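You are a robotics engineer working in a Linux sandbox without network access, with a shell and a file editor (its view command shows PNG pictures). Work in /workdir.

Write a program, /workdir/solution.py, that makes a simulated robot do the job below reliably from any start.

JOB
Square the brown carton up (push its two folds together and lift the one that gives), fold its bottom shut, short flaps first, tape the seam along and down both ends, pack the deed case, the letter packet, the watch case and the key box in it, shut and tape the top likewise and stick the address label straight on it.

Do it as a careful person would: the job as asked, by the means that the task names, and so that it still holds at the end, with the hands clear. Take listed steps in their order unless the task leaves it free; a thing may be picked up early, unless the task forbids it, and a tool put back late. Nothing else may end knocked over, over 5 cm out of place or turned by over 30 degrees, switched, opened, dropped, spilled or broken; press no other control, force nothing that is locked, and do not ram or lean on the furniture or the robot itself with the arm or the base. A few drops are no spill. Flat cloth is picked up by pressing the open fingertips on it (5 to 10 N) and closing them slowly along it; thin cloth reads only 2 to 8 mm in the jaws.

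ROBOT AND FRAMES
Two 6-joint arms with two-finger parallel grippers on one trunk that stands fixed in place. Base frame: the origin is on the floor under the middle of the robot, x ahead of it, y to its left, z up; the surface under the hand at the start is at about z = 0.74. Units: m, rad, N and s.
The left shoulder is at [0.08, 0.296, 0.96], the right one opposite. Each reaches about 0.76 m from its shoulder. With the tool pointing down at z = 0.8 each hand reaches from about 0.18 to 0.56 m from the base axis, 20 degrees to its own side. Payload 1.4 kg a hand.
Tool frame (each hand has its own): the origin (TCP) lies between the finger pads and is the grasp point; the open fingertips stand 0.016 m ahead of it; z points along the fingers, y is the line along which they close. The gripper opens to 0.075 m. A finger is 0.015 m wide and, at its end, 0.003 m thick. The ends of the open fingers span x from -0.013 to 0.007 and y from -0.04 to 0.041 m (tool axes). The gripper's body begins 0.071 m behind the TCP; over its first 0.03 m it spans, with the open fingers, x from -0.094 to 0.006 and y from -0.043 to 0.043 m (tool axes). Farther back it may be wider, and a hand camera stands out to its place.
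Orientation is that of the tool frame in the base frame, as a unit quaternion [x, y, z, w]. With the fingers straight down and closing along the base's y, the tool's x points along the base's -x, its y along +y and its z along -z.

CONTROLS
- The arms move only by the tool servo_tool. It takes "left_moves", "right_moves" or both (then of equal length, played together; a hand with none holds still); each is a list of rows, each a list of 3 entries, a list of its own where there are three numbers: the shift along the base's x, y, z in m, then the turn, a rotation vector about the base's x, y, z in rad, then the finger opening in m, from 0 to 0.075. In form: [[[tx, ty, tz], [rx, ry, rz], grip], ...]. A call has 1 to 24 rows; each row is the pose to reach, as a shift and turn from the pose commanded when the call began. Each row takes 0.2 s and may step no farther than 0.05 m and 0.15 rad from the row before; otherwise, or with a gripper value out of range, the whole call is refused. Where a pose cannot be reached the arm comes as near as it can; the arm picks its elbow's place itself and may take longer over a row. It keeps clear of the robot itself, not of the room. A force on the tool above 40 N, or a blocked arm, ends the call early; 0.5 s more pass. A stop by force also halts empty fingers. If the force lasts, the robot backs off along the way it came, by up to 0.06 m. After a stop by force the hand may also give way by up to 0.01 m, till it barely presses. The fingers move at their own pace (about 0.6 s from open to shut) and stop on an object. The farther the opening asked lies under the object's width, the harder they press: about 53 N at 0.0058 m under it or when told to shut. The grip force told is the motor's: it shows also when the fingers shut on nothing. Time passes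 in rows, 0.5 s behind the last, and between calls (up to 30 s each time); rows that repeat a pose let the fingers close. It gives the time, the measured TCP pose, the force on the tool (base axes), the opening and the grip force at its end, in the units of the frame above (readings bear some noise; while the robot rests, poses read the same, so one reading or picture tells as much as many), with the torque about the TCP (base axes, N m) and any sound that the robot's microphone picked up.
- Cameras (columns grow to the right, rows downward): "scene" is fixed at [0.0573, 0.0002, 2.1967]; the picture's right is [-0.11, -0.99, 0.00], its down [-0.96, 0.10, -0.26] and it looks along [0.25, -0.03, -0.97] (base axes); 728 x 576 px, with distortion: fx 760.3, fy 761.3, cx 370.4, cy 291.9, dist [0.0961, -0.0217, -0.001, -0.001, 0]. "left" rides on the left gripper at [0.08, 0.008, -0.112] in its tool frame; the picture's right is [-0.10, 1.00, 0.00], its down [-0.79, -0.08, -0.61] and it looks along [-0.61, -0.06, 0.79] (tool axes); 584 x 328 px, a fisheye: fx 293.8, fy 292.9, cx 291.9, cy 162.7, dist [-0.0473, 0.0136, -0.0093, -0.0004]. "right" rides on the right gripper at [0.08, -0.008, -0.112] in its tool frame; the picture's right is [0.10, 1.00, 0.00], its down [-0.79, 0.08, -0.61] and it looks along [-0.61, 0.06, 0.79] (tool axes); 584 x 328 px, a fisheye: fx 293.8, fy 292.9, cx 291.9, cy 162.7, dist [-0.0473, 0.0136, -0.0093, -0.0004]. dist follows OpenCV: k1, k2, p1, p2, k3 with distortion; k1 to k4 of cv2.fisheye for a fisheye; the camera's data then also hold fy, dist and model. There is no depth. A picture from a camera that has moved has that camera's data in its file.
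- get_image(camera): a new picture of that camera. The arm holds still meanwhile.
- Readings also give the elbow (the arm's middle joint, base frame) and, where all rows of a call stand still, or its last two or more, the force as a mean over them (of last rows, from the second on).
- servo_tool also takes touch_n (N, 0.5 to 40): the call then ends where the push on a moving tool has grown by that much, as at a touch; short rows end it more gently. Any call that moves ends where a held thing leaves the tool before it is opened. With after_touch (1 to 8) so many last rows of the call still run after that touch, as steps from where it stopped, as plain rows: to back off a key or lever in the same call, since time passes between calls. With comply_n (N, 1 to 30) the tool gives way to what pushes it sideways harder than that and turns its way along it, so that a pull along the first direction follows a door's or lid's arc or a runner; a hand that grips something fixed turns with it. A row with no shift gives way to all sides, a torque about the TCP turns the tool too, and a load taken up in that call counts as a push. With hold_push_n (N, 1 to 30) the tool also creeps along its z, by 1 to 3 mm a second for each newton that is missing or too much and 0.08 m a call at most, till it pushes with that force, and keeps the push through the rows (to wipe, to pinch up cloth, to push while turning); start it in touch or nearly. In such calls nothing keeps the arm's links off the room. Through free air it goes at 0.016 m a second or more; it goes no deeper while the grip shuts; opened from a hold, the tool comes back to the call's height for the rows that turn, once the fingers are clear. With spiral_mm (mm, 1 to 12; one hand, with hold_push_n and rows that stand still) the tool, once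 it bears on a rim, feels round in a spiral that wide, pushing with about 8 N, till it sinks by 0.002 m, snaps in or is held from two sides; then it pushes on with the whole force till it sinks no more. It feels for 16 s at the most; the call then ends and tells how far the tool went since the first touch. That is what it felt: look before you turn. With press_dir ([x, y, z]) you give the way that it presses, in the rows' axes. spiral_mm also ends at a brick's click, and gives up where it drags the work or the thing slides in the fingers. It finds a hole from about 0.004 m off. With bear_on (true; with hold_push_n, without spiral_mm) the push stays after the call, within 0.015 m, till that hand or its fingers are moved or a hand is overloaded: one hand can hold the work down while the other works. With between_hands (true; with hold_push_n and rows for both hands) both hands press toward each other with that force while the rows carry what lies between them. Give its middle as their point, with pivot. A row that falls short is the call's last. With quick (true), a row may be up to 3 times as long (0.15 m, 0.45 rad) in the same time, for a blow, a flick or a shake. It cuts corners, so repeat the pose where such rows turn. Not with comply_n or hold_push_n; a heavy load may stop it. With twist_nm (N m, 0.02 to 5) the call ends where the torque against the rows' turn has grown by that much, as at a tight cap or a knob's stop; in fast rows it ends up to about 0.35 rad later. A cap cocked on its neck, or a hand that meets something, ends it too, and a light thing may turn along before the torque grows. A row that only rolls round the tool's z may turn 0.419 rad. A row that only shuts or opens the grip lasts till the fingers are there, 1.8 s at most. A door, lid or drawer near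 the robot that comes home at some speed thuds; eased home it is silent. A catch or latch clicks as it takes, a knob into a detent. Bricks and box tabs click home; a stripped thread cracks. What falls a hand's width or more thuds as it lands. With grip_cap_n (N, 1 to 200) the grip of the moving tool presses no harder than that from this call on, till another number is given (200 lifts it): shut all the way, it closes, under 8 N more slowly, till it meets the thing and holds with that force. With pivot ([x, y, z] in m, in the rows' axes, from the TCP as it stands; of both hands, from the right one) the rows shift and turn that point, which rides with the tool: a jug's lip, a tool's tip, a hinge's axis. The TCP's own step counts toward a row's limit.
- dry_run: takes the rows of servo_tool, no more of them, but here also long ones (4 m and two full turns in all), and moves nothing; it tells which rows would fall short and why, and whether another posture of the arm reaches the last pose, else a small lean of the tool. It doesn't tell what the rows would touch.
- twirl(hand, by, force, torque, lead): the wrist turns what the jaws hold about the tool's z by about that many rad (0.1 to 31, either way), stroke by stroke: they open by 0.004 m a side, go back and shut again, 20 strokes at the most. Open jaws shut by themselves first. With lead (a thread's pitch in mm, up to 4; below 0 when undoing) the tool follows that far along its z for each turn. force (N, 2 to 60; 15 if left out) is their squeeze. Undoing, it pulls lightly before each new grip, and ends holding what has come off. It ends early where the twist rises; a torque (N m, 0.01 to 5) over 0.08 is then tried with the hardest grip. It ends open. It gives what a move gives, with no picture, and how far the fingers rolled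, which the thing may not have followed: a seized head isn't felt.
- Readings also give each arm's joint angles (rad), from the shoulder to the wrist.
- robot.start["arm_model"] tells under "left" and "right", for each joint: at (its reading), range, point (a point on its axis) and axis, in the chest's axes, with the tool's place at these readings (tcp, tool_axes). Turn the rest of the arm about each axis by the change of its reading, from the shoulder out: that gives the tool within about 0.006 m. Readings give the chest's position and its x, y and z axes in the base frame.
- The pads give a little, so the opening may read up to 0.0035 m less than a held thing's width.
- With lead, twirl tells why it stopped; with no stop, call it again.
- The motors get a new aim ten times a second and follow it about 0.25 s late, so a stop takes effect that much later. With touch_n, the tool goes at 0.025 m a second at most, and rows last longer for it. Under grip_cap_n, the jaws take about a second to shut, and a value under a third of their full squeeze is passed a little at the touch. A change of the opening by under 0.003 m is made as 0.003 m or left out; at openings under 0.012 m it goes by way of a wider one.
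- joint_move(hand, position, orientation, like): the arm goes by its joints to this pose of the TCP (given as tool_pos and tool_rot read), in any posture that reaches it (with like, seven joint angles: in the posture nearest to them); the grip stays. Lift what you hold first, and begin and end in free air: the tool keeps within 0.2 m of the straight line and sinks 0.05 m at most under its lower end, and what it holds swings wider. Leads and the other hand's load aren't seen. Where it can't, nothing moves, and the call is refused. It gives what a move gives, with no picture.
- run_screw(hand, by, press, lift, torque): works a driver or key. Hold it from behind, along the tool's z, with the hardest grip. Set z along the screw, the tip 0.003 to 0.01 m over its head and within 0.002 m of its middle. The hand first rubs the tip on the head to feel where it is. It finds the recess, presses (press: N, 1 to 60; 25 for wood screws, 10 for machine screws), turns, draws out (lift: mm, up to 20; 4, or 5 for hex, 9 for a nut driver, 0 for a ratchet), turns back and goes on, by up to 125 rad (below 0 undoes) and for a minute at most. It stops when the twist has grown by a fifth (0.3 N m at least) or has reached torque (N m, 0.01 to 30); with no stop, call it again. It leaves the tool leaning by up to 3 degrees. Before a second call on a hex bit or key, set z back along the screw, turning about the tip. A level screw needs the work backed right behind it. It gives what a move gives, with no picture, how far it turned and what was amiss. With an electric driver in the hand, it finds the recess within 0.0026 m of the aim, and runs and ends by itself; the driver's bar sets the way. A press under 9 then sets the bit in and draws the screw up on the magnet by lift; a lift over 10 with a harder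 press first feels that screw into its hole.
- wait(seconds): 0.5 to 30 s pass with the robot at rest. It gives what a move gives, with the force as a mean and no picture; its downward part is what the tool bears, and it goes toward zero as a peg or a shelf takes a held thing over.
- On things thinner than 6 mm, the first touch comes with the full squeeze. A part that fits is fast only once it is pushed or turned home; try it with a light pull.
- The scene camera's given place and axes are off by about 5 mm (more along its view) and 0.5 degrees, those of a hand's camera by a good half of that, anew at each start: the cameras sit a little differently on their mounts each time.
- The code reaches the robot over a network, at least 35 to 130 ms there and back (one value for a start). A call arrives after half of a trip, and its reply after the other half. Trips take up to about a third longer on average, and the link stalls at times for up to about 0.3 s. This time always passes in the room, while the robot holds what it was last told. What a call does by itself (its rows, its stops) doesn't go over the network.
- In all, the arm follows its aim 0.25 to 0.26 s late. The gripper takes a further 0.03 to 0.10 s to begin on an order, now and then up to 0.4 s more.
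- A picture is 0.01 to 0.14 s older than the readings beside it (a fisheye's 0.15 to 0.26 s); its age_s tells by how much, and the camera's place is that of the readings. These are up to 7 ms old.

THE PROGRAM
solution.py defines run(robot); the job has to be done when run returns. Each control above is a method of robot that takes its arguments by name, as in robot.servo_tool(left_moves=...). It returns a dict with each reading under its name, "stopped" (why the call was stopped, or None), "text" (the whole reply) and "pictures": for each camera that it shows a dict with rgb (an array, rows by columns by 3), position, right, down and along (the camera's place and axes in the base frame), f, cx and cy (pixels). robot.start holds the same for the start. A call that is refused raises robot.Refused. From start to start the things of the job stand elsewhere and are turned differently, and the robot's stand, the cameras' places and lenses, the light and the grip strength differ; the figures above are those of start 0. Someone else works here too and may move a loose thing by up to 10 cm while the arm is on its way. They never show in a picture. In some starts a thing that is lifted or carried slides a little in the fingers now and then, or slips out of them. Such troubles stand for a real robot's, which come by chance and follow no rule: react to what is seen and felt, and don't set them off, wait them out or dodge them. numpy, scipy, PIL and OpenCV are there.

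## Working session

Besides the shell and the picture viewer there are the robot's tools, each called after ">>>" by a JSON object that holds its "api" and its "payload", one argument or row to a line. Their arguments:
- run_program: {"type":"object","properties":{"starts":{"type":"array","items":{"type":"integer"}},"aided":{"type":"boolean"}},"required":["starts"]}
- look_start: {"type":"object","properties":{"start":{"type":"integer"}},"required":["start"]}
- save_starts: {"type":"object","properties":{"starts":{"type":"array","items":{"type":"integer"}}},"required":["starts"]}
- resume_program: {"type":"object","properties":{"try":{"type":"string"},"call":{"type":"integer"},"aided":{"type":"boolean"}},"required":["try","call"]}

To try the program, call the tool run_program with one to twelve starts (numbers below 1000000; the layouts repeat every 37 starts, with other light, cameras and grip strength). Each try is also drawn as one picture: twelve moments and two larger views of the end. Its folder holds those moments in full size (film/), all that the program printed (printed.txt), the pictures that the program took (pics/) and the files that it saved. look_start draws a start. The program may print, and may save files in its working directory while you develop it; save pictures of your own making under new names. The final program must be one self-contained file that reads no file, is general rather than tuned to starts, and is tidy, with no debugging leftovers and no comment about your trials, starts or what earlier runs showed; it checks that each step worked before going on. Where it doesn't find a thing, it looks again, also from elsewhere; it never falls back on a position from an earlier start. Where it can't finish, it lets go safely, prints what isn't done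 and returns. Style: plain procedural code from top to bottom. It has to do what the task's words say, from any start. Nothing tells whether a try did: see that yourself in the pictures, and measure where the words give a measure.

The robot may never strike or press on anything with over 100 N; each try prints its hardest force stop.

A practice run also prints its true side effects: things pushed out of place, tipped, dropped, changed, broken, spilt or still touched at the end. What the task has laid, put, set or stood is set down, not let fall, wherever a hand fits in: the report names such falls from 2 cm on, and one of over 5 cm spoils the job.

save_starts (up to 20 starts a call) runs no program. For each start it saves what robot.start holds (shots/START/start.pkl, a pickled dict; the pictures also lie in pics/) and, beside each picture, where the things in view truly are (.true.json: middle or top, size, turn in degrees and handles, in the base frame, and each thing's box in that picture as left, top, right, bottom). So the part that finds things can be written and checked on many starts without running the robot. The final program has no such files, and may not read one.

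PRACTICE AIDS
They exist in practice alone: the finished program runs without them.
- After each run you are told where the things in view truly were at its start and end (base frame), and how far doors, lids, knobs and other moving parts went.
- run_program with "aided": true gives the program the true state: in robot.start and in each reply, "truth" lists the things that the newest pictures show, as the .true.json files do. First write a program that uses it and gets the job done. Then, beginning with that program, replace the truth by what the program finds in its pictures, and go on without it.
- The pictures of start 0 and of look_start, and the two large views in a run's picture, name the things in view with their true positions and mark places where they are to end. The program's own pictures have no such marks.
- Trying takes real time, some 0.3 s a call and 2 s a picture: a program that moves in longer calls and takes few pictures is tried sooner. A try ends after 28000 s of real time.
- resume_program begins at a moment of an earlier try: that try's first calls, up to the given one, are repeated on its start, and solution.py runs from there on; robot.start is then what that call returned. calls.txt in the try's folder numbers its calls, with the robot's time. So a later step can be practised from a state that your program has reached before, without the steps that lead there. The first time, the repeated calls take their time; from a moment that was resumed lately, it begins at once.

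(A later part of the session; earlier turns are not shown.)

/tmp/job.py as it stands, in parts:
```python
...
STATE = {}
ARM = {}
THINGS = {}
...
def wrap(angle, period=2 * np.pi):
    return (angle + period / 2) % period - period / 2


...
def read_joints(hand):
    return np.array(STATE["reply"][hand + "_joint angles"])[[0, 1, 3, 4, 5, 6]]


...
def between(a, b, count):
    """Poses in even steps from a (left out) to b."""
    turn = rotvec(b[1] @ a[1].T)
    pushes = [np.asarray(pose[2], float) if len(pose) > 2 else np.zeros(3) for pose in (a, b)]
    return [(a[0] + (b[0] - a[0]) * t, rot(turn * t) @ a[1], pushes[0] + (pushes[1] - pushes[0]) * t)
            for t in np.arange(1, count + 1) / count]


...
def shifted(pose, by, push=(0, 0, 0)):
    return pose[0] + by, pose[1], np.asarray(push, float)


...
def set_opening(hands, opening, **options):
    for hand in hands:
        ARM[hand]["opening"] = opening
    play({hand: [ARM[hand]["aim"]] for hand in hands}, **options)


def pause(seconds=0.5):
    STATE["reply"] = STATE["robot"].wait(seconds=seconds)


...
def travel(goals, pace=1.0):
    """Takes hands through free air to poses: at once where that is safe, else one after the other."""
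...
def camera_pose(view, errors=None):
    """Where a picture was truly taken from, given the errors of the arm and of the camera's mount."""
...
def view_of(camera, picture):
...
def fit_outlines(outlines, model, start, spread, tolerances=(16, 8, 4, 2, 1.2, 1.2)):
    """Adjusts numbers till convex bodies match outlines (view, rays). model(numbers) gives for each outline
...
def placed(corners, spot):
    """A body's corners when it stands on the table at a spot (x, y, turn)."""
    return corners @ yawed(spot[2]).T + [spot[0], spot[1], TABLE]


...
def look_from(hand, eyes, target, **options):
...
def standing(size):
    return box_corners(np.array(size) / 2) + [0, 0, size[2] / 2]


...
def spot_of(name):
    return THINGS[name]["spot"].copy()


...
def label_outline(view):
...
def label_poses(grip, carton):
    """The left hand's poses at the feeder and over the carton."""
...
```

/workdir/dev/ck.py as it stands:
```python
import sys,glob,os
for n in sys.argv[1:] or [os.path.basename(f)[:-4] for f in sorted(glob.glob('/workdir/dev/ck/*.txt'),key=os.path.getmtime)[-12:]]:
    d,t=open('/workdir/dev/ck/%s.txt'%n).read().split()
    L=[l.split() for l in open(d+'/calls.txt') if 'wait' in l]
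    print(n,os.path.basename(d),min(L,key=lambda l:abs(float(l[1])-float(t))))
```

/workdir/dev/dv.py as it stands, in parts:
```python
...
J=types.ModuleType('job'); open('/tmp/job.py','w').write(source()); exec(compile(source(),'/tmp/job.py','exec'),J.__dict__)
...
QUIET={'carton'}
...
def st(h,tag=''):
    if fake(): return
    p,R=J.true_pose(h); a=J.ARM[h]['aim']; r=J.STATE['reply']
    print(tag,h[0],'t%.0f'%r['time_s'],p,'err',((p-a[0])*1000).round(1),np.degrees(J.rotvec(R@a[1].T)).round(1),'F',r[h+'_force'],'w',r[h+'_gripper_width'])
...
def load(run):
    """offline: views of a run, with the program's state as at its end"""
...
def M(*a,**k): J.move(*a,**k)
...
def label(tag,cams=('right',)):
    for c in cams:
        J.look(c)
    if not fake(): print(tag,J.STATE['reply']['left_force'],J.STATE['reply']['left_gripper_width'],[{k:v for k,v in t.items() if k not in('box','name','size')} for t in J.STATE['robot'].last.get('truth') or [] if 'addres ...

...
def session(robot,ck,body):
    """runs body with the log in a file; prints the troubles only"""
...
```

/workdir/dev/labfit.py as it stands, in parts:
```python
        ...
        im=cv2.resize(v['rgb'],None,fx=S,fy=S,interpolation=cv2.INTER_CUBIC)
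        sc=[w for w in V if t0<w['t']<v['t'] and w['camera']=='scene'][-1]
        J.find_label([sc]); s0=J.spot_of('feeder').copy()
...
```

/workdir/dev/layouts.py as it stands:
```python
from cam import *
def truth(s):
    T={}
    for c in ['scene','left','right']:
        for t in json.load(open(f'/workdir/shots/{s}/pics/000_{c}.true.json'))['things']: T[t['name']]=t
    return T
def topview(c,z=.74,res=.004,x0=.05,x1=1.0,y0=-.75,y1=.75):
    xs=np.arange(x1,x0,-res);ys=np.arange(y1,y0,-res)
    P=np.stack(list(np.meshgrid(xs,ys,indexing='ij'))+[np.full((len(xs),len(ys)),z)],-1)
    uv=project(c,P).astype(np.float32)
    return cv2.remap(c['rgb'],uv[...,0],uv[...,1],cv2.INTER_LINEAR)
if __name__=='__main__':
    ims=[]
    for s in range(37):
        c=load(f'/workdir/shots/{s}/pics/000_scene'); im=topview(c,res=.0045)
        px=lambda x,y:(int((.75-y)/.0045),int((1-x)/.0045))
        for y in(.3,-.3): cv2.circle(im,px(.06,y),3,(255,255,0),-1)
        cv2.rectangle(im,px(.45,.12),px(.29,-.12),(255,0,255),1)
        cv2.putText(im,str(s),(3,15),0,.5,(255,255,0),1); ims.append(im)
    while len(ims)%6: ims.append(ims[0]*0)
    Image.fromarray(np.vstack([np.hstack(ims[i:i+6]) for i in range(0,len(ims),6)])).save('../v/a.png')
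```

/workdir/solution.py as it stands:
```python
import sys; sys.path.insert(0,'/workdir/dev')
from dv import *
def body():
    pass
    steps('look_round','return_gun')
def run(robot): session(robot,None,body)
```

View /workdir/v/a.png

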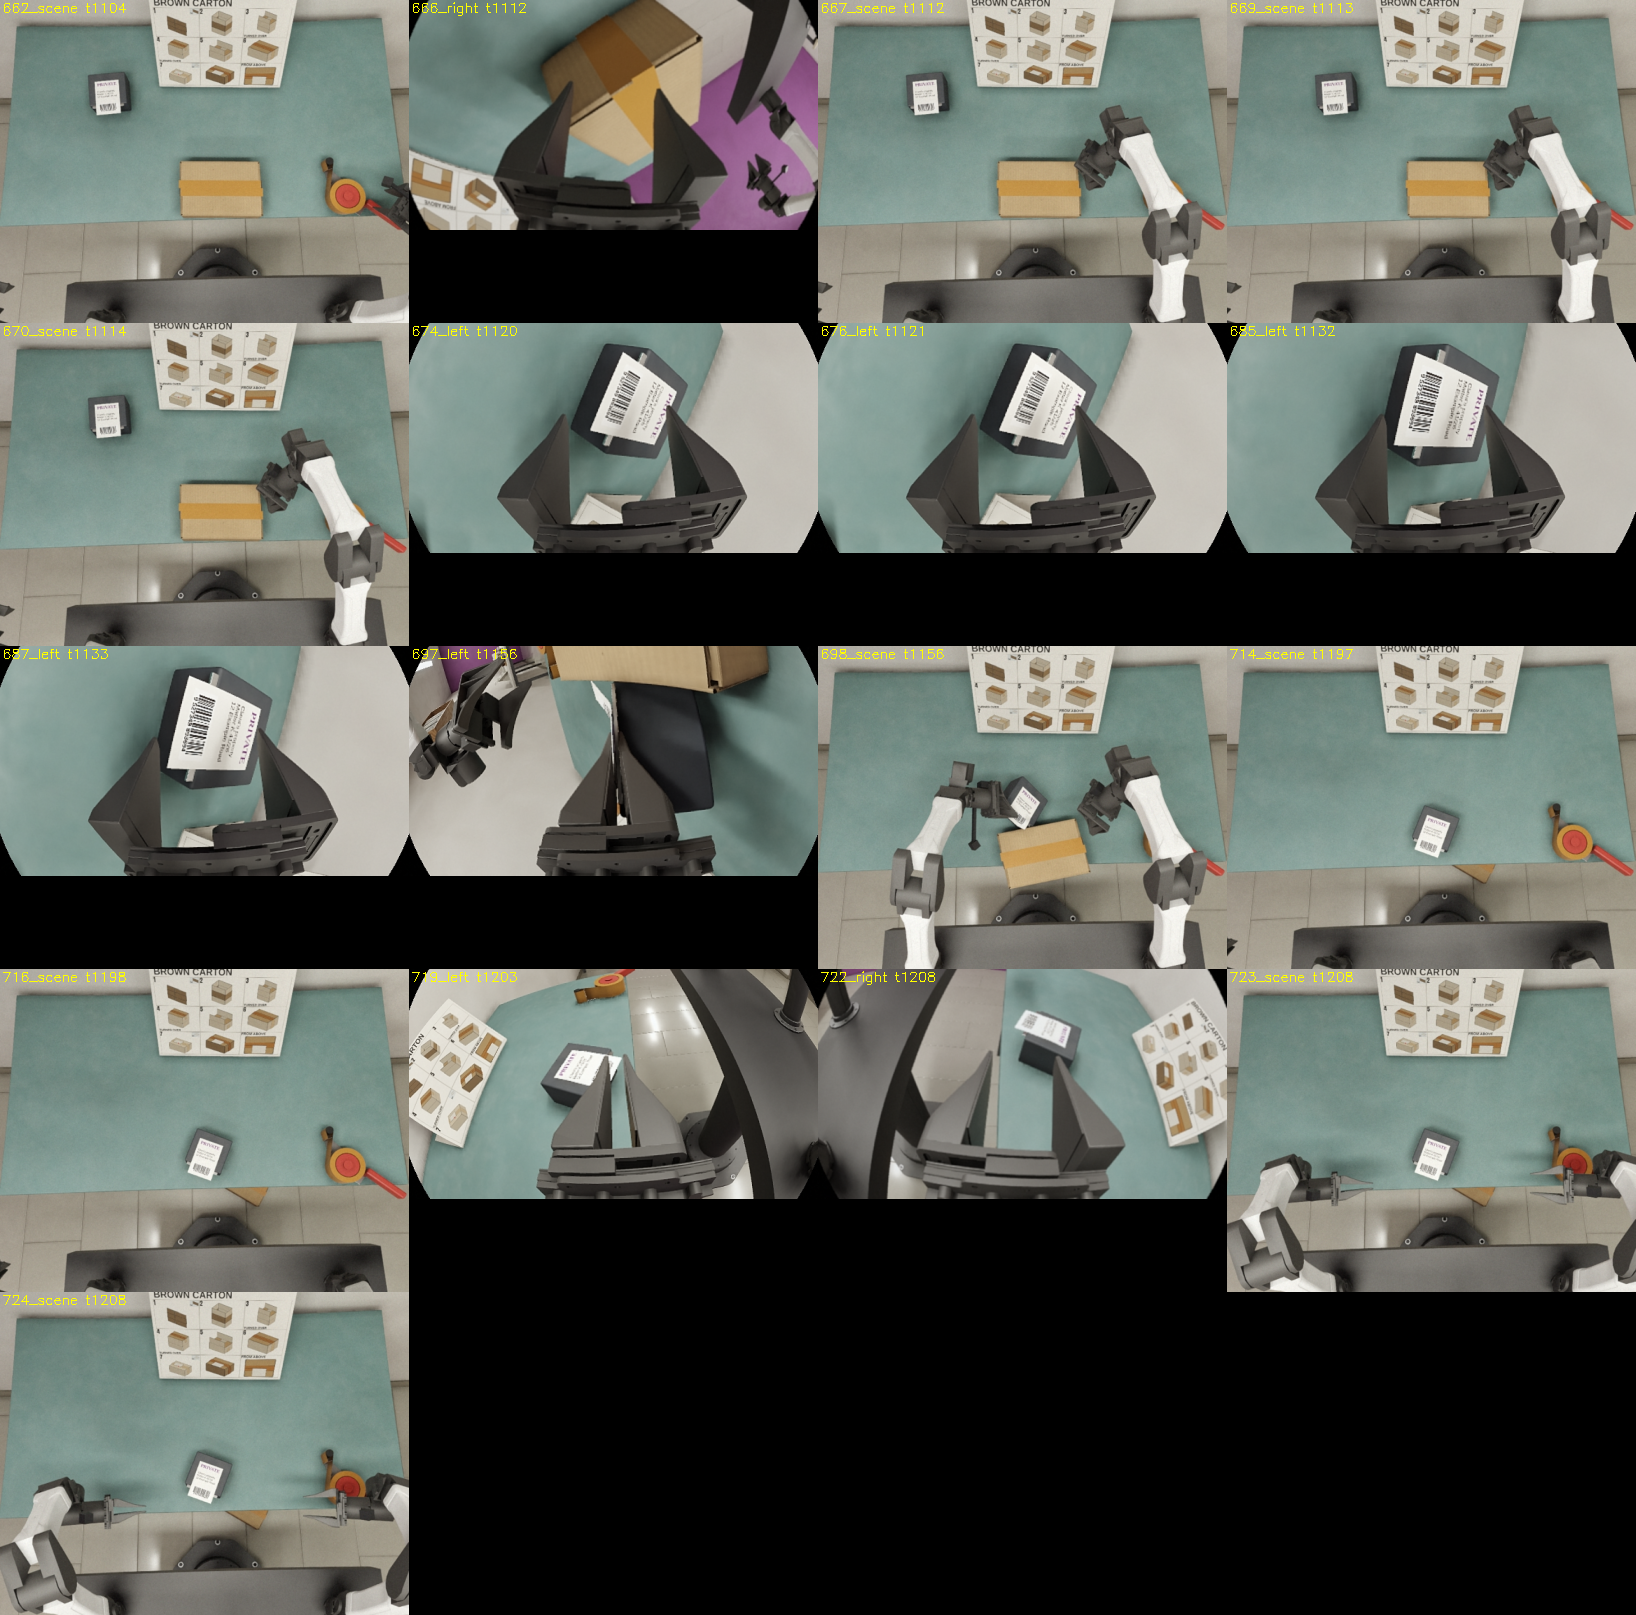

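```bash
cd /workdir && sed -i "s/if t0<w\['t'\]<v/if t0-1<w['t']<v/" dev/labfit.py && python3 dev/labfit.py 153_start155 153_start156 153_start150 153_start154 150_start173 150_start175
```

```text
153_start155 [0.722 0.363 0.096] [0.742 0.369 0.087] [0.748 0.372 0.098] 0.6245210727969349 [0.551 0.344 0.953]
153_start156 [ 0.688  0.444 -0.298] [ 0.691  0.451 -0.302] [ 0.689  0.451 -0.296] 0.6535714285714286 [0.524 0.493 0.96 ]
153_start150 [ 0.595  0.384 -0.528] [ 0.604  0.384 -0.521] [ 0.602  0.386 -0.508] 0.632183908045977 [0.447 0.466 0.957]
153_start154 [ 0.625  0.281 -0.384] [ 0.627  0.288 -0.385] [ 0.626  0.289 -0.381] 0.9383561643835616 [0.47  0.343 0.955]
150_start173 [ 0.662  0.27  -0.167] [ 0.667  0.27  -0.185] [ 0.662  0.27  -0.167] 0.5181236673773987 [0.492 0.297 0.96 ]
150_start175 [0.731 0.403 0.182] [0.732 0.409 0.184] [0.734 0.41  0.194] 0.6837944664031621 [0.573 0.369 0.955]
```

View /workdir/v/a.png

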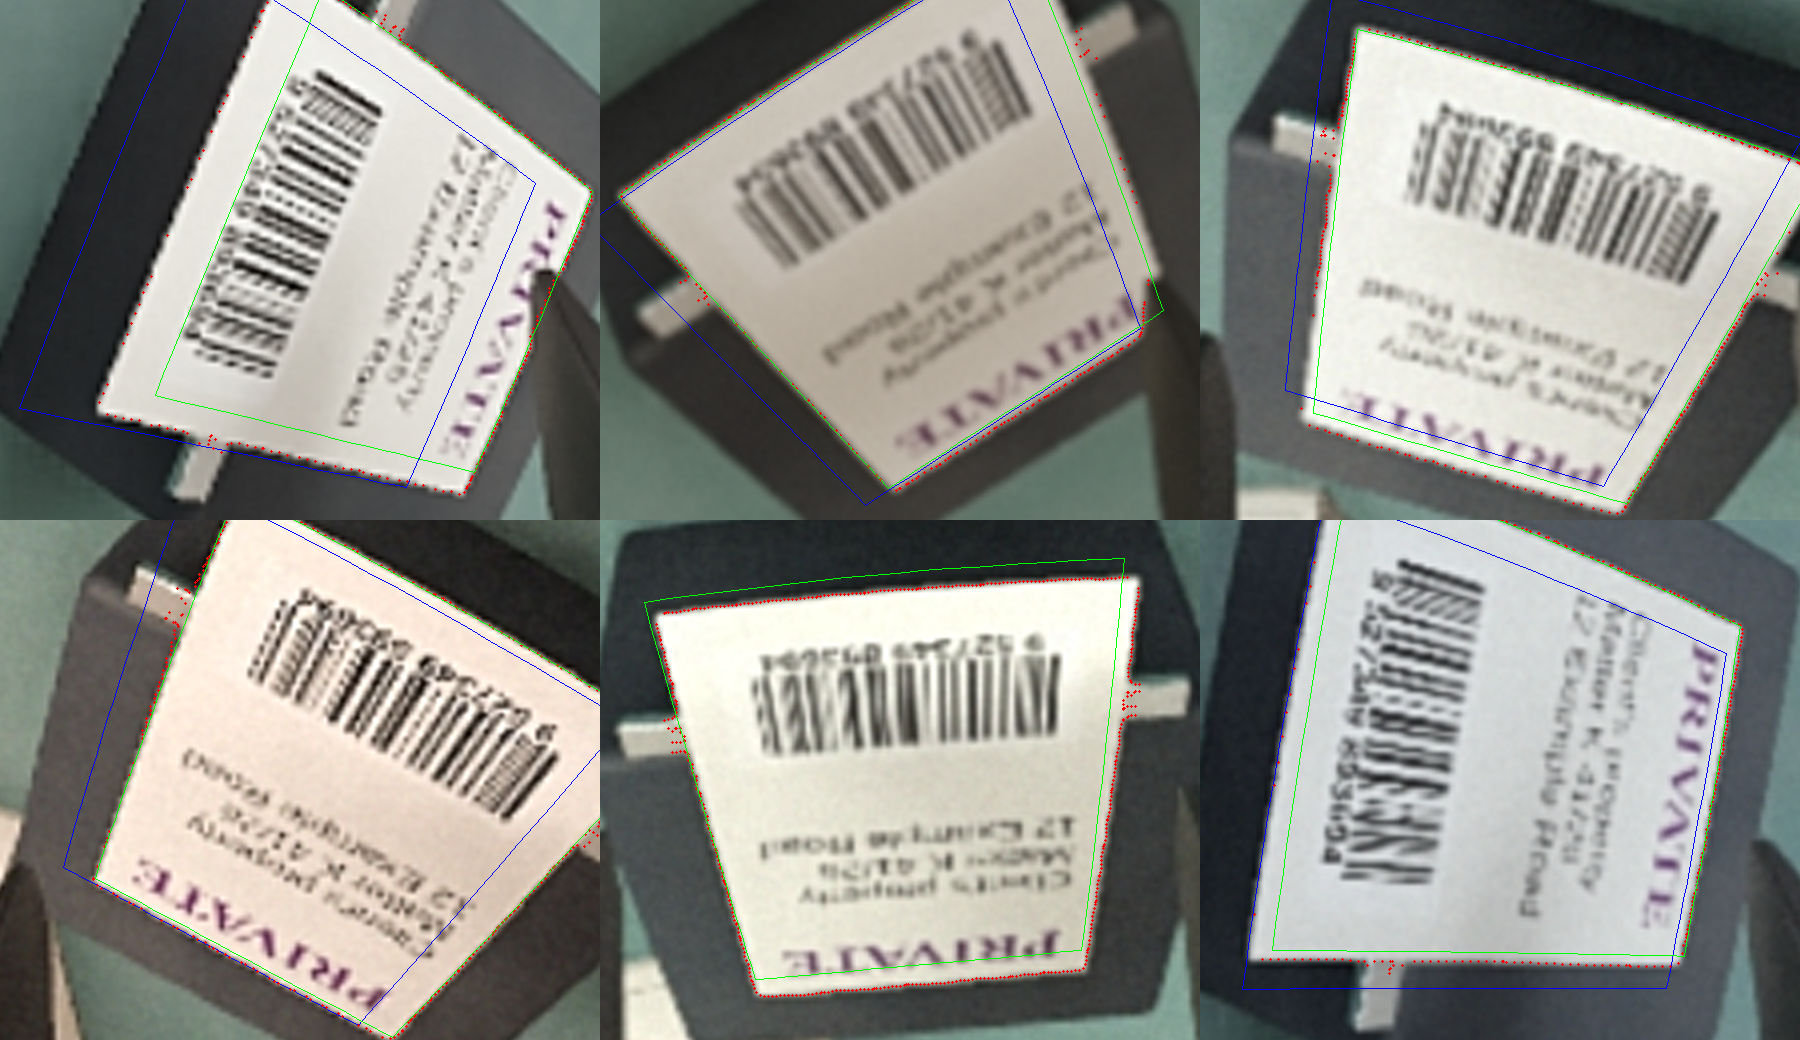

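```bash
cd /workdir && cat > dev/laball.py <<'E'
import sys; sys.path.insert(0,'/workdir/dev')
from dv import *
from layouts import truth
for f in sorted(glob.glob('/workdir/runs/1[3-5]*/log.txt')):
    t0=[float(l.split()[2][1:]) for l in open(f) if l.startswith('# label')]
    if not t0: continue
    run=f.split('/')[-2]
    V,L,a,b,c=pickle.load(open(os.path.dirname(f)+'/views.pkl','rb'))
    for k in [k for k in J.STATE if k[0]=='rays']: del J.STATE[k]
    J.STATE.update(a); J.ARM.update(b); J.THINGS.update(c)
    for v in [v for v in V if v['t']>t0[0] and v['camera']=='left'][1:2]:
        J.ARM.update(v['arm']); J.STATE['reply']={'left_joint angles':np.insert(v['joints'],2,0)}; v.update(J.view_of('left',dict(v['lens'],rgb=v['rgb'])))
        r=J.label_outline(v); t=truth(int(run.split('start')[1])%37)['address label']
        if not r: print(run,None); continue
        body=J.standing([*J.LABEL,.0002])+J.FEEDER*Z; cam=J.camera_pose(v)
        n,m,d=J.fit_outlines([r[0]],lambda s:[(cam,J.placed(body+s[3]*Z,s))],[*r[1],0],(.02,.02,.2,.015))
        print(run,t['centre'],t['size'],((n[:2]-t['centre'][:2])*1000).round(),'%.1f'%deg(J.wrap(n[2]-rad(t['yaw']),np.pi/2)),'dz %.1f'%(n[3]*1000),'felt %.1f'%(J.ARM['left']['felt']*1000),'%.2f'%(abs(m[0])<1.5).mean(),(d*1000).round(1))
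E
python3 dev/laball.py
```

```text
130_start91 [0.475, 0.203, 0.815] [0.076, 0.114, 0.0] [5. 6.] 0.1 dz -2.1 felt -3.8 0.95 [0.8 0.5 8.  1.1]
134_start111 [0.615, 0.321, 0.815] [0.076, 0.114, 0.0] [4. 0.] -1.1 dz 5.8 felt -3.5 0.91 [0.7 0.4 7.4 0.8]
134_start113 [0.596, 0.388, 0.815] [0.076, 0.114, 0.0] [ 9. -1.] 0.6 dz 4.5 felt -1.0 0.95 [0.6 0.3 6.3 0.6]
134_start114 [0.59, 0.28, 0.815] [0.076, 0.114, 0.0] [-13.  11.] 0.7 dz -2.5 felt -3.6 0.91 [0.6 0.2 5.7 0.6]
135_start112 [0.632, 0.278, 0.815] [0.076, 0.114, 0.0] [-1. 15.] 0.6 dz 3.6 felt -4.5 0.96 [0.8 0.4 8.1 0.8]
135_start116 [0.559, 0.338, 0.815] [0.076, 0.114, 0.0] [-10.   7.] -0.5 dz -1.4 felt -4.0 0.95 [0.8 0.3 8.  0.9]
135_start117 [0.63, 0.279, 0.815] [0.076, 0.114, 0.0] [-7. 13.] 0.3 dz 1.8 felt -2.6 0.92 [0.7 0.4 7.9 0.7]
137_start118 [0.732, 0.355, 0.815] [0.076, 0.114, 0.0] [-4. 12.] 0.4 dz 9.2 felt -2.5 0.97 [1.1 0.4 9.2 0.8]
137_start120 [0.582, 0.276, 0.815] [0.076, 0.114, 0.0] [-2.  9.] 0.2 dz -2.0 felt -3.5 0.73 [1.  0.4 9.6 1.2]
137_start121 [0.456, 0.473, 0.815] [0.076, 0.114, 0.0] [12. -2.] -1.2 dz -2.0 felt -3.5 0.96 [0.8 0.3 7.8 0.7]
137_start123 [0.54, 0.23, 0.815] [0.076, 0.114, 0.0] [ 6. 11.] 0.9 dz -2.0 felt -3.0 0.90 [0.9 0.4 9.5 0.9]
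139_start119 [0.694, 0.437, 0.815] [0.076, 0.114, 0.0] [-8. 14.] 0.3 dz 3.3 felt -1.8 0.93 [0.7 0.4 8.2 0.8]
139_start125 [0.564, 0.234, 0.815] [0.076, 0.114, 0.0] [-6. 10.] 1.3 dz -0.3 felt -1.5 0.85 [0.6 0.2 6.2 0.6]
139_start127 [0.526, 0.412, 0.815] [0.076, 0.114, 0.0] [ 5. -3.] -0.7 dz 0.7 felt -2.2 0.94 [0.6 0.2 6.1 0.6]
139_start130 [0.54, 0.38, 0.815] [0.076, 0.114, 0.0] [ 1. -3.] -0.9 dz 1.5 felt -1.5 0.96 [0.6 0.2 5.9 0.6]
144_start131 [0.566, 0.326, 0.815] [0.076, 0.114, 0.0] [-2.  7.] -0.3 dz 1.8 felt -2.1 0.96 [0.6 0.6 7.8 0.8]
144_start134 [0.71, 0.369, 0.815] [0.076, 0.114, 0.0] [ 1. -5.] -1.3 dz 9.0 felt -1.4 0.82 [ 1.1  0.7 10.5  1. ]
144_start135 [0.674, 0.346, 0.815] [0.076, 0.114, 0.0] [-1.  5.] -0.3 dz 3.6 felt -1.8 0.98 [0.6 0.3 5.9 0.6]
148_start137 [0.523, 0.262, 0.815] [0.076, 0.114, 0.0] [-3. 15.] 1.6 dz -1.4 felt -2.9 0.97 [0.9 0.6 7.6 0.8]
148_start139 [0.609, 0.31, 0.815] [0.076, 0.114, 0.0] [ 7. -8.] -0.5 dz 2.2 felt -4.0 0.95 [0.6 0.4 6.2 0.6]
148_start140 [0.49, 0.28, 0.815] [0.076, 0.114, 0.0] [-1.  2.] -0.6 dz -0.9 felt -0.8 0.95 [0.6 0.2 5.8 0.6]
148_start141 [0.548, 0.339, 0.815] [0.076, 0.114, 0.0] [-3. -3.] -0.8 dz -1.3 felt -3.9 0.96 [0.8 0.3 7.5 0.9]
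148_start142 [0.614, 0.31, 0.815] [0.076, 0.114, 0.0] [-9.  9.] -0.0 dz -1.1 felt -2.3 0.78 [0.6 0.3 6.8 0.7]
148_start143 [0.527, 0.332, 0.815] [0.076, 0.114, 0.0] [-6.  8.] 0.1 dz -0.9 felt -4.9 0.94 [0.6 0.2 5.8 0.6]
148_start144 [0.57, 0.212, 0.815] [0.076, 0.114, 0.0] [-1.  4.] 0.4 dz -2.2 felt -4.1 0.94 [0.6 0.2 5.9 0.6]
150_start147 [0.579, 0.429, 0.815] [0.076, 0.114, 0.0] [ 8. -0.] -0.5 dz 1.2 felt -1.7 0.95 [0.7 0.4 7.6 0.8]
150_start173 [0.656, 0.273, 0.815] [0.076, 0.114, 0.0] [ 5. -2.] -0.3 dz 4.9 felt -2.1 0.81 [0.6 0.3 6.7 0.7]
150_start175 [0.732, 0.403, 0.815] [0.076, 0.114, 0.0] [-4.  5.] -0.2 dz 3.8 felt -0.3 0.97 [1.  0.4 7.8 0.7]
150_start178 [0.548, 0.339, 0.815] [0.076, 0.114, 0.0] [-4. -4.] -0.8 dz -0.9 felt -4.3 0.95 [0.8 0.4 8.3 0.9]
150_start207 [0.506, 0.457, 0.815] [0.076, 0.114, 0.0] [3. 5.] -0.4 dz 2.6 felt -1.8 0.96 [0.7 0.4 8.8 0.8]
153_start149 [0.632, 0.278, 0.815] [0.076, 0.114, 0.0] [-2.  9.] 0.2 dz 2.5 felt -3.7 0.92 [0.8 0.4 8.3 0.9]
153_start150 [0.596, 0.388, 0.815] [0.076, 0.114, 0.0] [ 2. -0.] 1.2 dz 5.6 felt -2.0 0.89 [0.9 0.4 7.8 0.9]
153_start151 [0.59, 0.28, 0.815] [0.076, 0.114, 0.0] [-14.  11.] 0.5 dz -1.7 felt -2.7 0.79 [1.  0.3 9.  1.1]
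153_start152 [0.59, 0.28, 0.815] [0.076, 0.114, 0.0] [-1. 11.] 0.4 dz -3.0 felt -4.4 0.77 [1.5 0.5 8.5 2. ]
153_start153 [0.559, 0.338, 0.815] [0.076, 0.114, 0.0] [-8.  7.] -1.0 dz -2.1 felt -3.5 0.96 [0.9 0.3 8.2 0.9]
153_start154 [0.63, 0.279, 0.815] [0.076, 0.114, 0.0] [-6. 11.] 0.3 dz 1.8 felt -1.3 0.95 [0.7 0.4 8.2 0.8]
153_start155 [0.732, 0.355, 0.815] [0.076, 0.114, 0.0] [-4. 12.] 0.5 dz 10.4 felt -1.0 0.96 [1.3 0.4 9.  0.8]
153_start156 [0.694, 0.437, 0.815] [0.076, 0.114, 0.0] [-7. 15.] 0.3 dz 3.5 felt -1.3 0.96 [0.7 0.3 7.4 0.7]
```

```bash
cd /workdir && cat dev/ed.py && cat > solution.py <<'E'
import sys; sys.path.insert(0,'/workdir/dev')
from dv import *
def body():
    grip=(0,.4,-1); QUIET.add('feeder')
    J.set_opening([L],.03)
    for x,dz in ((.728,.010),(.728,0),(.738,0.01),(.744,0)):
        J.THINGS['feeder']['spot']=np.array([x,.368,.1])
        t,l=J.label_poses(grip,J.spot_of('carton')); t=[J.shifted(p,dz*Z) for p in t]
        J.travel({L:t[0]}); st(L,'before'); M({L:t[1:2]},.01); st(L,'in'); label('',('left',)); J.set_opening([L],0); st(L,'shut'); J.pause(); st(L,'shut'); label('',('left','scene'))
        if x>.74: M({L:t[2:4]},.005); st(L,'up'); label('',('left','scene')); M({L:t[2:0:-1]},.005)
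        J.set_opening([L],.03); M({L:t[:1]},.01)
def run(robot): session(robot,'153_155_tape2',body)
E
python dev/ck.py 153_155_tape2
```

```text
def sub(f,a,b):
    import glob
    f=glob.glob('/workdir/dev/src/%s*'%f)[0] if len(f)==1 else f
    s=open(f).read(); assert s.count(a)==1,(f,a,s.count(a)); open(f,'w').write(s.replace(a,b))
def fun(f,name,new):
    """replaces a top-level function"""
    import glob,re
    f=glob.glob('/workdir/dev/src/%s*'%f)[0] if len(f)==1 else f
    s=open(f).read(); m=re.search(r'^def %s\(.*?(?=^\S|\Z)'%name,s+'',re.S|re.M); assert m,name
    m=re.compile(r'^def %s\(.*\n(?:(?:[ \t].*)?\n)*'%name,re.M).search(s); old=m.group(0); tail=old[len(old.rstrip('\n')):]
    open(f,'w').write(s.replace(old,(new.strip('\n')+tail) if new else ''))
153_155_tape2 153_start155 ['633', '1113.1', 's', 'wait']
```

>>> {"api": "resume_program", "payload": {
  "try": "153_start155",
  "call": 633,
  "aided": true
}}

```text
start 155: the program ran to its end; ended at 1120 s after 5 calls; force stops 1, the hardest at 42 N; side effects: cp label is still touched; picture: runs/154_start155/film.png
truly, at the start (base frame, m): brown carton middle [0.482, 0.15, 0.742], turned -69.0 degrees; deed case middle [0.534, -0.458, 0.758], turned 14.0 degrees; brown carton inside top [0.44, 0.134, 0.823], turned -69.0 degrees; letter packet middle [0.465, 0.372, 0.752], turned 34.0 degrees; watch case middle [0.445, 0.5, 0.756], turned -46.0 degrees; key box middle [0.639, 0.29, 0.753], turned 50.0 degrees; address label middle [0.732, 0.355, 0.815], turned -85.0 degrees; brown carton back bottom flap middle [0.453, -0.032, 0.751], turned to 0.0 degrees (shut 90.0, open 0.0); brown carton front bottom flap middle [0.396, 0.118, 0.742], turned to 0.0 degrees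 (shut 90.0, open 0.0); brown carton left bottom flap middle [0.386, 0.157, 0.748], turned to 0.0 degrees (shut 90.0, open 0.0); brown carton left wall middle [0.468, 0.188, 0.748], turned to 2.0 degrees (shut 90.0, open 0.0); brown carton back wall middle [0.538, 0.001, 0.751], turned to 178.0 degrees (shut 90.0, open 0.0); brown carton left top flap middle [0.549, 0.219, 0.748], turned to 0.0 degrees (shut 90.0, open 0.0); brown carton front top flap middle [0.567, 0.183, 0.742], turned to 0.0 degrees (shut 90.0, open 0.0); brown carton back top flap middle [0.624, 0.033, 0.751], turned to 0.0 degrees (shut 90.0, open 0.0); red tape gun middle [0.596, -0.216, 0.769], turned 21.0 degrees
truly, at the end (base frame, m): brown carton middle [0.503, -0.001, 0.792], turned -92.0 degrees; deed case middle [0.379, -0.03, 0.765], turned -91.0 degrees; brown carton inside top [0.421, 0.002, 0.748], turned -92.0 degrees; letter packet middle [0.449, 0.002, 0.759], turned 90.0 degrees; watch case middle [0.449, -0.005, 0.787], turned 89.0 degrees; key box middle [0.383, 0.002, 0.796], turned 89.0 degrees; address label middle [0.737, 0.355, 0.817], turned -85.0 degrees; brown carton right top flap middle [0.417, -0.082, 0.839], turned to 90.0 degrees (shut 90.0, open 0.0); brown carton right wall middle [0.417, -0.123, 0.792], turned to 87.6 degrees (shut 90.0, open 0.0); label feeder middle [0.763, 0.357, 0.777], turned -85.0 degrees; brown carton front top flap middle [0.462, 0.001, 0.843], turned to 90.3 degrees (shut 90.0, open 0.0); brown carton back top flap middle [0.38, -0.003, 0.843], turned to 90.3 degrees (shut 90.0, open 0.0); brown carton back wall middle [0.339, -0.002, 0.792], turned to 92.4 degrees (shut 90.0, open 0.0); brown carton front bottom flap middle [0.462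, 0.001, 0.742], turned to 90.0 degrees (shut 90.0, open 0.0); brown carton back bottom flap middle [0.38, -0.003, 0.742], turned to 90.0 degrees (shut 90.0, open 0.0); brown carton left top flap middle [0.425, 0.081, 0.832], turned to 100.3 degrees (shut 90.0, open 0.0)
truly, parts that move: brown carton back bottom flap turns from 90 (shut) to 0 (open) degrees: 0 at the start, -2.7 to 90.3 on the way, 90 at the end; brown carton front bottom flap turns from 90 (shut) to 0 (open) degrees: 0 at the start, -0.7 to 90.3 on the way, 90 at the end; brown carton left bottom flap turns from 90 (shut) to 0 (open) degrees: 0 at the start, -11.2 to 103.8 on the way, 89.7 at the end; brown carton left wall turns from 90 (shut) to 0 (open) degrees: 2 at the start, 2 to 93 on the way, 87.6 at the end; brown carton back wall turns from 90 (shut) to 0 (open) degrees: 178 at the start, 87 to 178 on the way, 92.4 at the end; brown carton left top flap turns from 90 (shut) to 0 (open) degrees: 0 at the start, -0.9 to 172 on the way, 100.3 at the end; brown carton front top flap turns from 90 (shut) to 0 (open) degrees: 0 at the start, -7.4 to 90.3 on the way, 90.3 at the end; brown carton back top flap turns from 90 (shut) to 0 (open) degrees: 0 at the start, -0.7 to 90.4 on the way, 90.3 at the end
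FAILED t1120 Trouble('stopped in row 6 (left hand): the force on the tool passed its limit at 42 N (the readings are from after the stop); the commanded pose is
```

```bash
cd /workdir && cat runs/154_start155/log.txt | cut -c1-300; ls runs/154_start155/film runs/154_start155/pics | tail -20
```

```text
before l t1118 [0.626 0.359 0.851] err [-1.   3.8 -3.3] [-0.6  0.1 -1.2] F [0.0, 0.5, 1.0] w 0.0297
   STOP t1120 row 6 (left hand):  42 N  run:12 body:9 send:229 l* [ 35.   4. -17.] F[-5.8, 1.1, 2.2]<-[0.0, 0.5, 1.0] r [1. 1. 0.] F[-0.5, 0.2, 0.1]<-[1.1, 0.5, 0.1]
FAILED t1120 Trouble('stopped in row 6 (left hand): the force on the tool passed its limit at 42 N (the readings are from after the stop); the commanded pose is now the measured one') body:9 M:124 move:283 play:38 play:264 send:243
end C [0.503, -0.001, 0.792] yaw -92.0 tilt 90 | I [0.421, 0.002, 0.748] | babo 90 | bato 90 | frbo 90 | frto 90 | leto 100 | rito 90 | riwa 88
runs/154_start155/film:
00_0s.png
01_42s.png
02_95s.png
03_143s.png
04_206s.png
05_287s.png
06_447s.png
07_615s.png
08_759s.png
09_892s.png
10_1100s.png
11_1120s.png

runs/154_start155/pics:
692_scene.json
692_scene.png
696_scene.json
696_scene.png
```

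View /workdir/runs/154_start155/film.png

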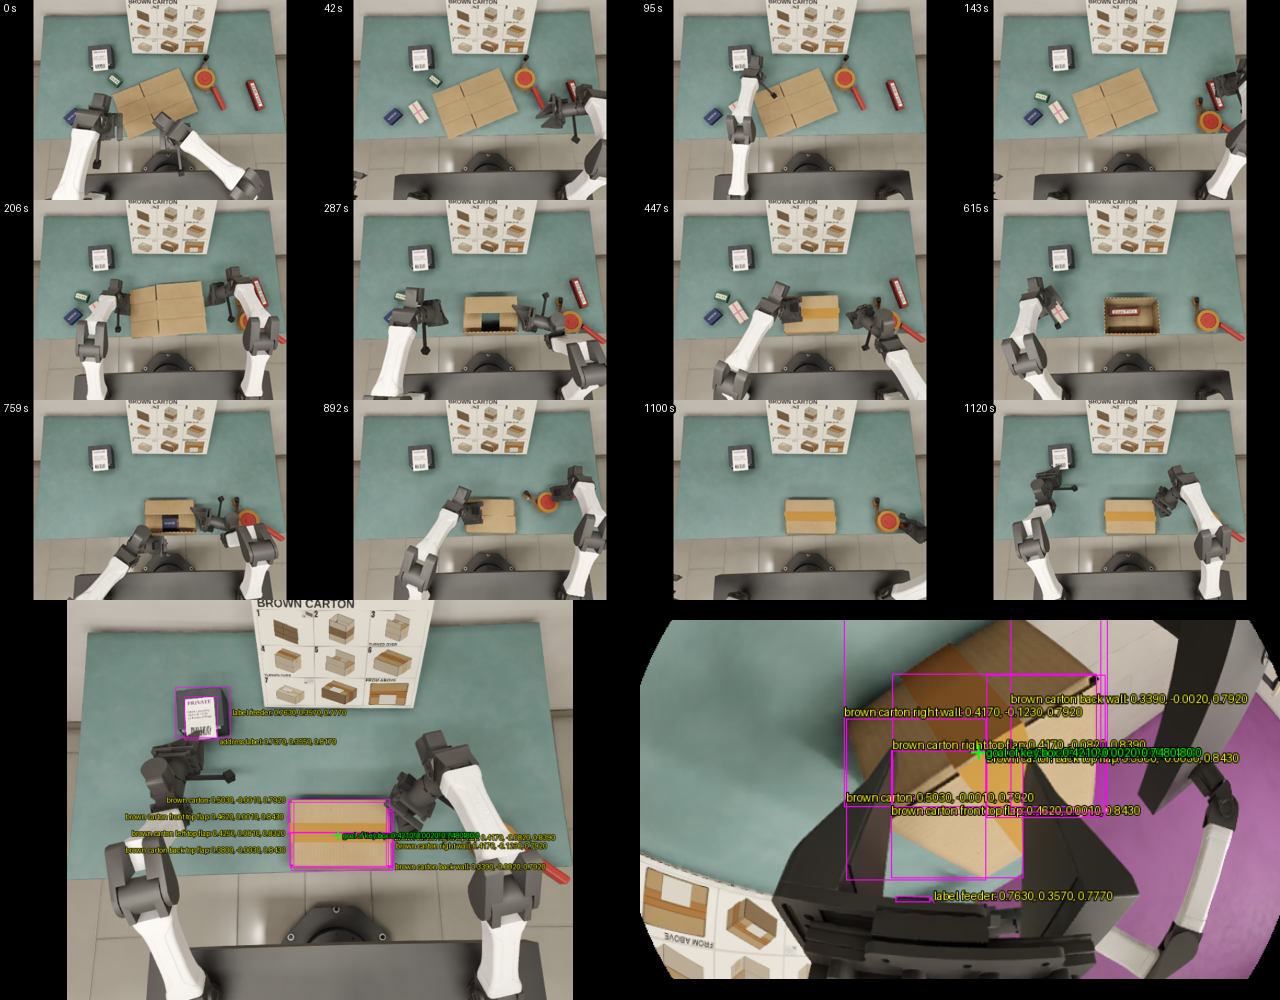

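```bash
cd /workdir && cat > solution.py <<'E'
import sys; sys.path.insert(0,'/workdir/dev')
from dv import *
def body():
    grip=(0,.4,-1); QUIET.add('feeder')
    J.set_opening([L],.03)
    J.look_from(R,[(.62,.12,.86),(.6,.1,.88),(.58,.08,.92),(.55,.05,.95)],(.7,.36,.81))
    for x,dz in ((.728,.0),(.744,0)):
        J.THINGS['feeder']['spot']=np.array([x,.368,.1])
        t,l=J.label_poses(grip,J.spot_of('carton')); t=[J.shifted(p,dz*Z) for p in t]
        J.travel({L:t[0]}); st(L,'before'); print(J.read_joints(L))
        for p in J.between(t[0],t[1],3)[1:]:
            M({L:[p]},.005); J.pause(); st(L,'in'); label('',('left','right'))
        J.set_opening([L],0); st(L,'shut'); J.pause(); st(L,'shut'); label('',('left','right'))
        if x>.74: M({L:t[2:4]},.005); J.pause(); st(L,'up'); label('',('left','right')); M({L:t[2:0:-1]},.005)
        J.set_opening([L],.03); M({L:t[:1]},.01)
def run(robot): session(robot,'153_155_tape2',body)
E
```

```text
(no output)
```

>>> {"api": "resume_program", "payload": {
  "try": "153_start155",
  "call": 633,
  "aided": true
}}

```text
start 155: the program ran to its end; ended at 1120 s after 6 calls; force stops 0; side effects: none; picture: runs/155_start155/film.png
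truly, at the start (base frame, m): brown carton middle [0.482, 0.15, 0.742], turned -69.0 degrees; deed case middle [0.534, -0.458, 0.758], turned 14.0 degrees; brown carton inside top [0.44, 0.134, 0.823], turned -69.0 degrees; letter packet middle [0.465, 0.372, 0.752], turned 34.0 degrees; watch case middle [0.445, 0.5, 0.756], turned -46.0 degrees; key box middle [0.639, 0.29, 0.753], turned 50.0 degrees; address label middle [0.732, 0.355, 0.815], turned -85.0 degrees; brown carton back bottom flap middle [0.453, -0.032, 0.751], turned to 0.0 degrees (shut 90.0, open 0.0); brown carton front bottom flap middle [0.396, 0.118, 0.742], turned to 0.0 degrees (shut 90.0, open 0.0); brown carton left bottom flap middle [0.386, 0.157, 0.748], turned to 0.0 degrees (shut 90.0, open 0.0); brown carton left wall middle [0.468, 0.188, 0.748], turned to 2.0 degrees (shut 90.0, open 0.0); brown carton back wall middle [0.538, 0.001, 0.751], turned to 178.0 degrees (shut 90.0, open 0.0); brown carton left top flap middle [0.549, 0.219, 0.748], turned to 0.0 degrees (shut 90.0, open 0.0); brown carton front top flap middle [0.567, 0.183, 0.742], turned to 0.0 degrees (shut 90.0, open 0.0); brown carton back top flap middle [0.624, 0.033, 0.751], turned to 0.0 degrees (shut 90.0, open 0.0); red tape gun middle [0.596, -0.216, 0.769], turned 21.0 degrees
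truly, at the end (base frame, m): brown carton middle [0.503, -0.001, 0.792], turned -92.0 degrees; address label middle [0.732, 0.355, 0.815], turned -85.0 degrees; brown carton left wall middle [0.424, 0.121, 0.792], turned to 87.6 degrees (shut 90.0, open 0.0); brown carton left top flap middle [0.425, 0.081, 0.832], turned to 100.3 degrees (shut 90.0, open 0.0); label feeder middle [0.758, 0.358, 0.777], turned -85.0 degrees; brown carton front top flap middle [0.462, 0.001, 0.843], turned to 90.3 degrees (shut 90.0, open 0.0); brown carton back top flap middle [0.38, -0.003, 0.843], turned to 90.3 degrees (shut 90.0, open 0.0); leaflet middle [0.887, -0.016, 0.873], turned -92.0 degrees; brown carton right top flap middle [0.417, -0.082, 0.839], turned to 90.0 degrees (shut 90.0, open 0.0); brown carton back wall middle [0.339, -0.002, 0.792], turned to 92.4 degrees (shut 90.0, open 0.0); brown carton right wall middle [0.417, -0.123, 0.792], turned to 87.6 degrees (shut 90.0, open 0.0)
truly, parts that move: brown carton back bottom flap turns from 90 (shut) to 0 (open) degrees: 0 at the start, 0 to 0 on the way, 0 at the end; brown carton front bottom flap turns from 90 (shut) to 0 (open) degrees: 0 at the start, 0 to 0 on the way, 0 at the end; brown carton left bottom flap turns from 90 (shut) to 0 (open) degrees: 0 at the start, 0 to 0 on the way, 0 at the end; brown carton left wall turns from 90 (shut) to 0 (open) degrees: 2 at the start, 2 to 87.6 on the way, 87.6 at the end; brown carton back wall turns from 90 (shut) to 0 (open) degrees: 178 at the start, 92.4 to 178 on the way, 92.4 at the end; brown carton left top flap turns from 90 (shut) to 0 (open) degrees: 0 at the start, 0 to 100.3 on the way, 100.3 at the end; brown carton front top flap turns from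 90 (shut) to 0 (open) degrees: 0 at the start, 0 to 90.3 on the way, 90.3 at the end; brown carton back top flap turns from 90 (shut) to 0 (open) degrees: 0 at the start, 0 to 90.3 on the way, 90.3 at the end
FAILED t1120 Trouble('there is no free way for the arm') body:10 travel:386
```

```bash
cd /workdir && cat runs/155_start155/log.txt | cut -c1-200; cat dev/vs.py; python3 dev/vs.py 155_ 1,2,3,4,5,6,9,10,11,12,13,14 3 1
```

```text
FAILED t1120 Trouble('there is no free way for the arm') body:10 travel:386
end C [0.503, -0.001, 0.792] yaw -92.0 tilt 90 | bato 90 | frto 90 | leto 100 | lewa 88 | rito 90 | riwa 88
"""vs.py RUN idx,idx,.. cols scale [crop] : views of a harness run; without idx lists them"""
import sys,glob,pickle
from PIL import Image,ImageDraw
a=sys.argv[1:]; V=pickle.load(open(glob.glob('/workdir/runs/%s*/views.pkl'%a[0])[0],'rb'))[0]
if len(a)<3: print(' '.join('%d%s:%d'%(i,v['camera'][0],v['t']) for i,v in enumerate(V) if v['t']>=float((a+[0])[1]))); sys.exit()
ims=[]
for i in map(int,a[1].split(',')):
    im=Image.fromarray(V[i]['rgb'])
    if len(a)>4 and (V[i]['camera']=='scene')==(len(a)==5): im=im.crop(tuple(map(int,a[4].split(','))))
    w=int(float(a[3])*584); im=im.resize((w,w*im.size[1]//im.size[0]),Image.LANCZOS); ImageDraw.Draw(im).text((3,3),'%d t%d'%(i,V[i]['t']),fill=(255,255,0)); ims.append(im)
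c=int(a[2]); h=max(i.size[1] for i in ims); W=Image.new('RGB',(w*c,h*-(-len(ims)//c)))
for i,im in enumerate(ims): W.paste(im,(i%c*w,i//c*h))
W.save('/workdir/v/a.png')Traceback (most recent call last):
  File "/workdir/dev/vs.py", line 8, in <module>
    im=Image.fromarray(V[i]['rgb'])
                       ~^^^
IndexError: list index out of range
```

View /workdir/v/a.png

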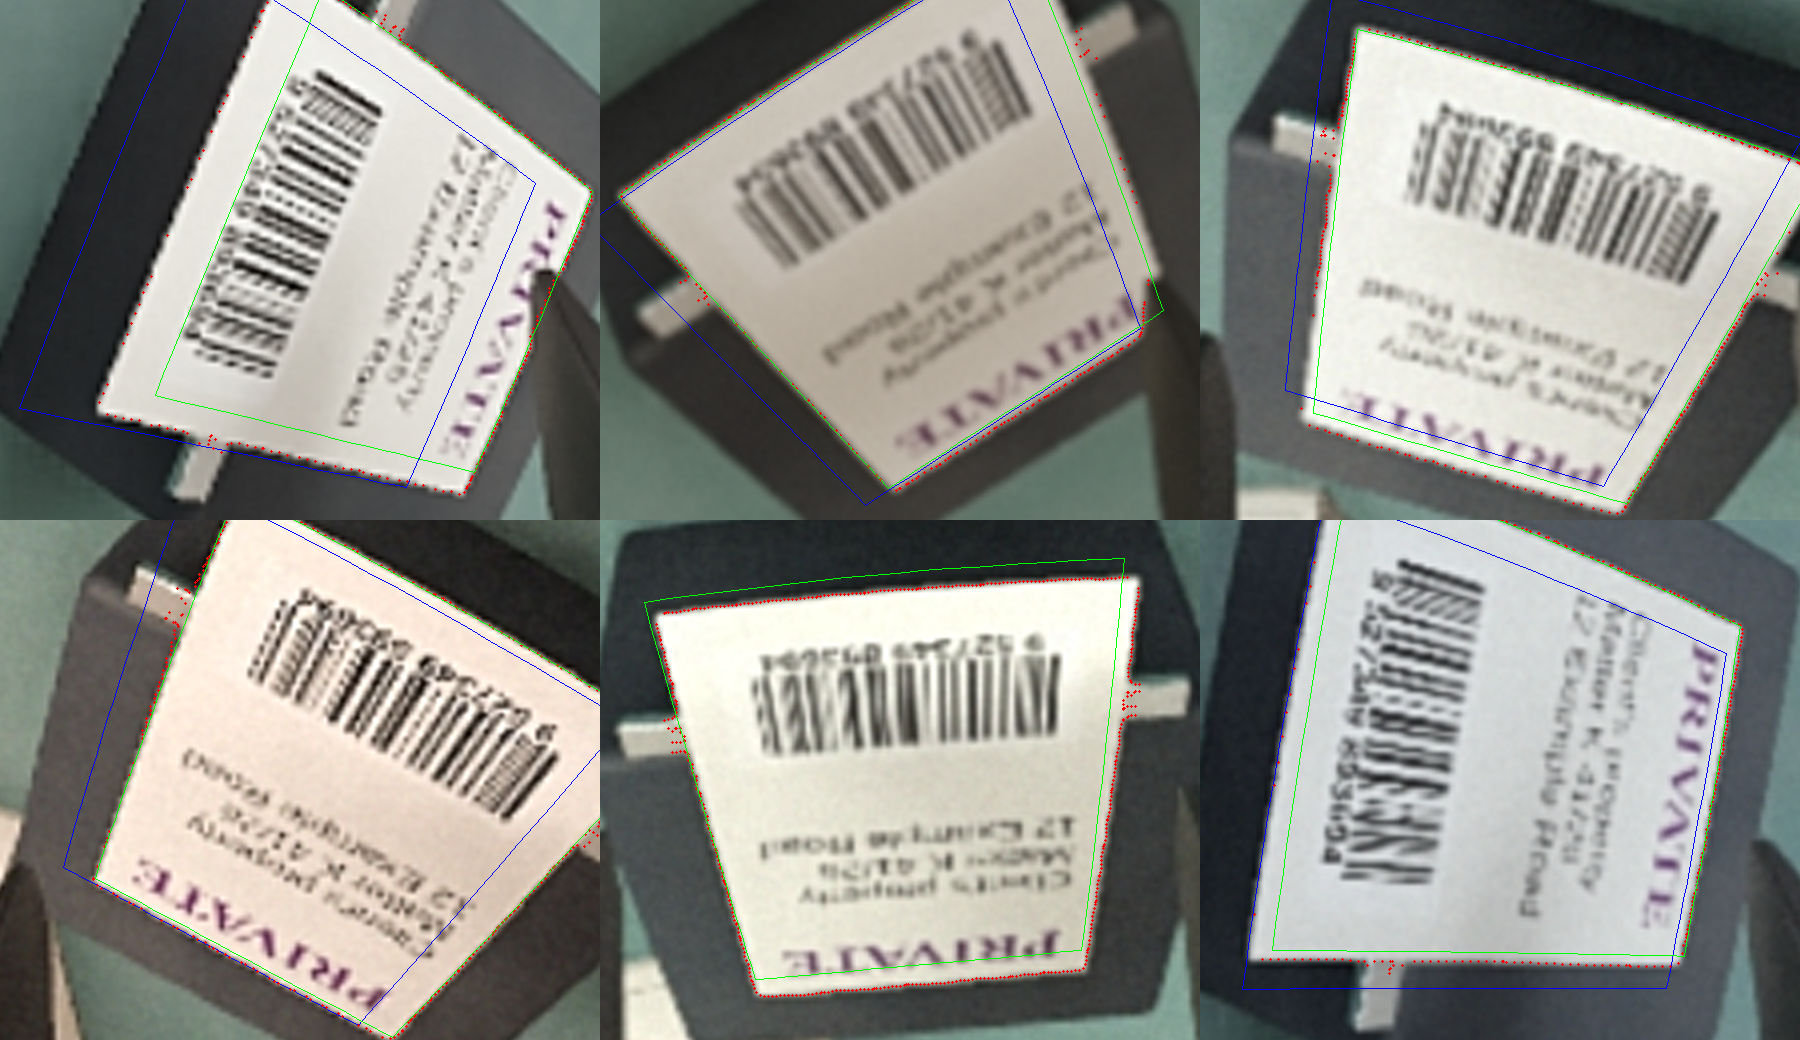

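```bash
cd /workdir && sed -i "/J.look_from(R/d; s/('left','right')/('left',)/g" solution.py
```

```text
(no output)
```

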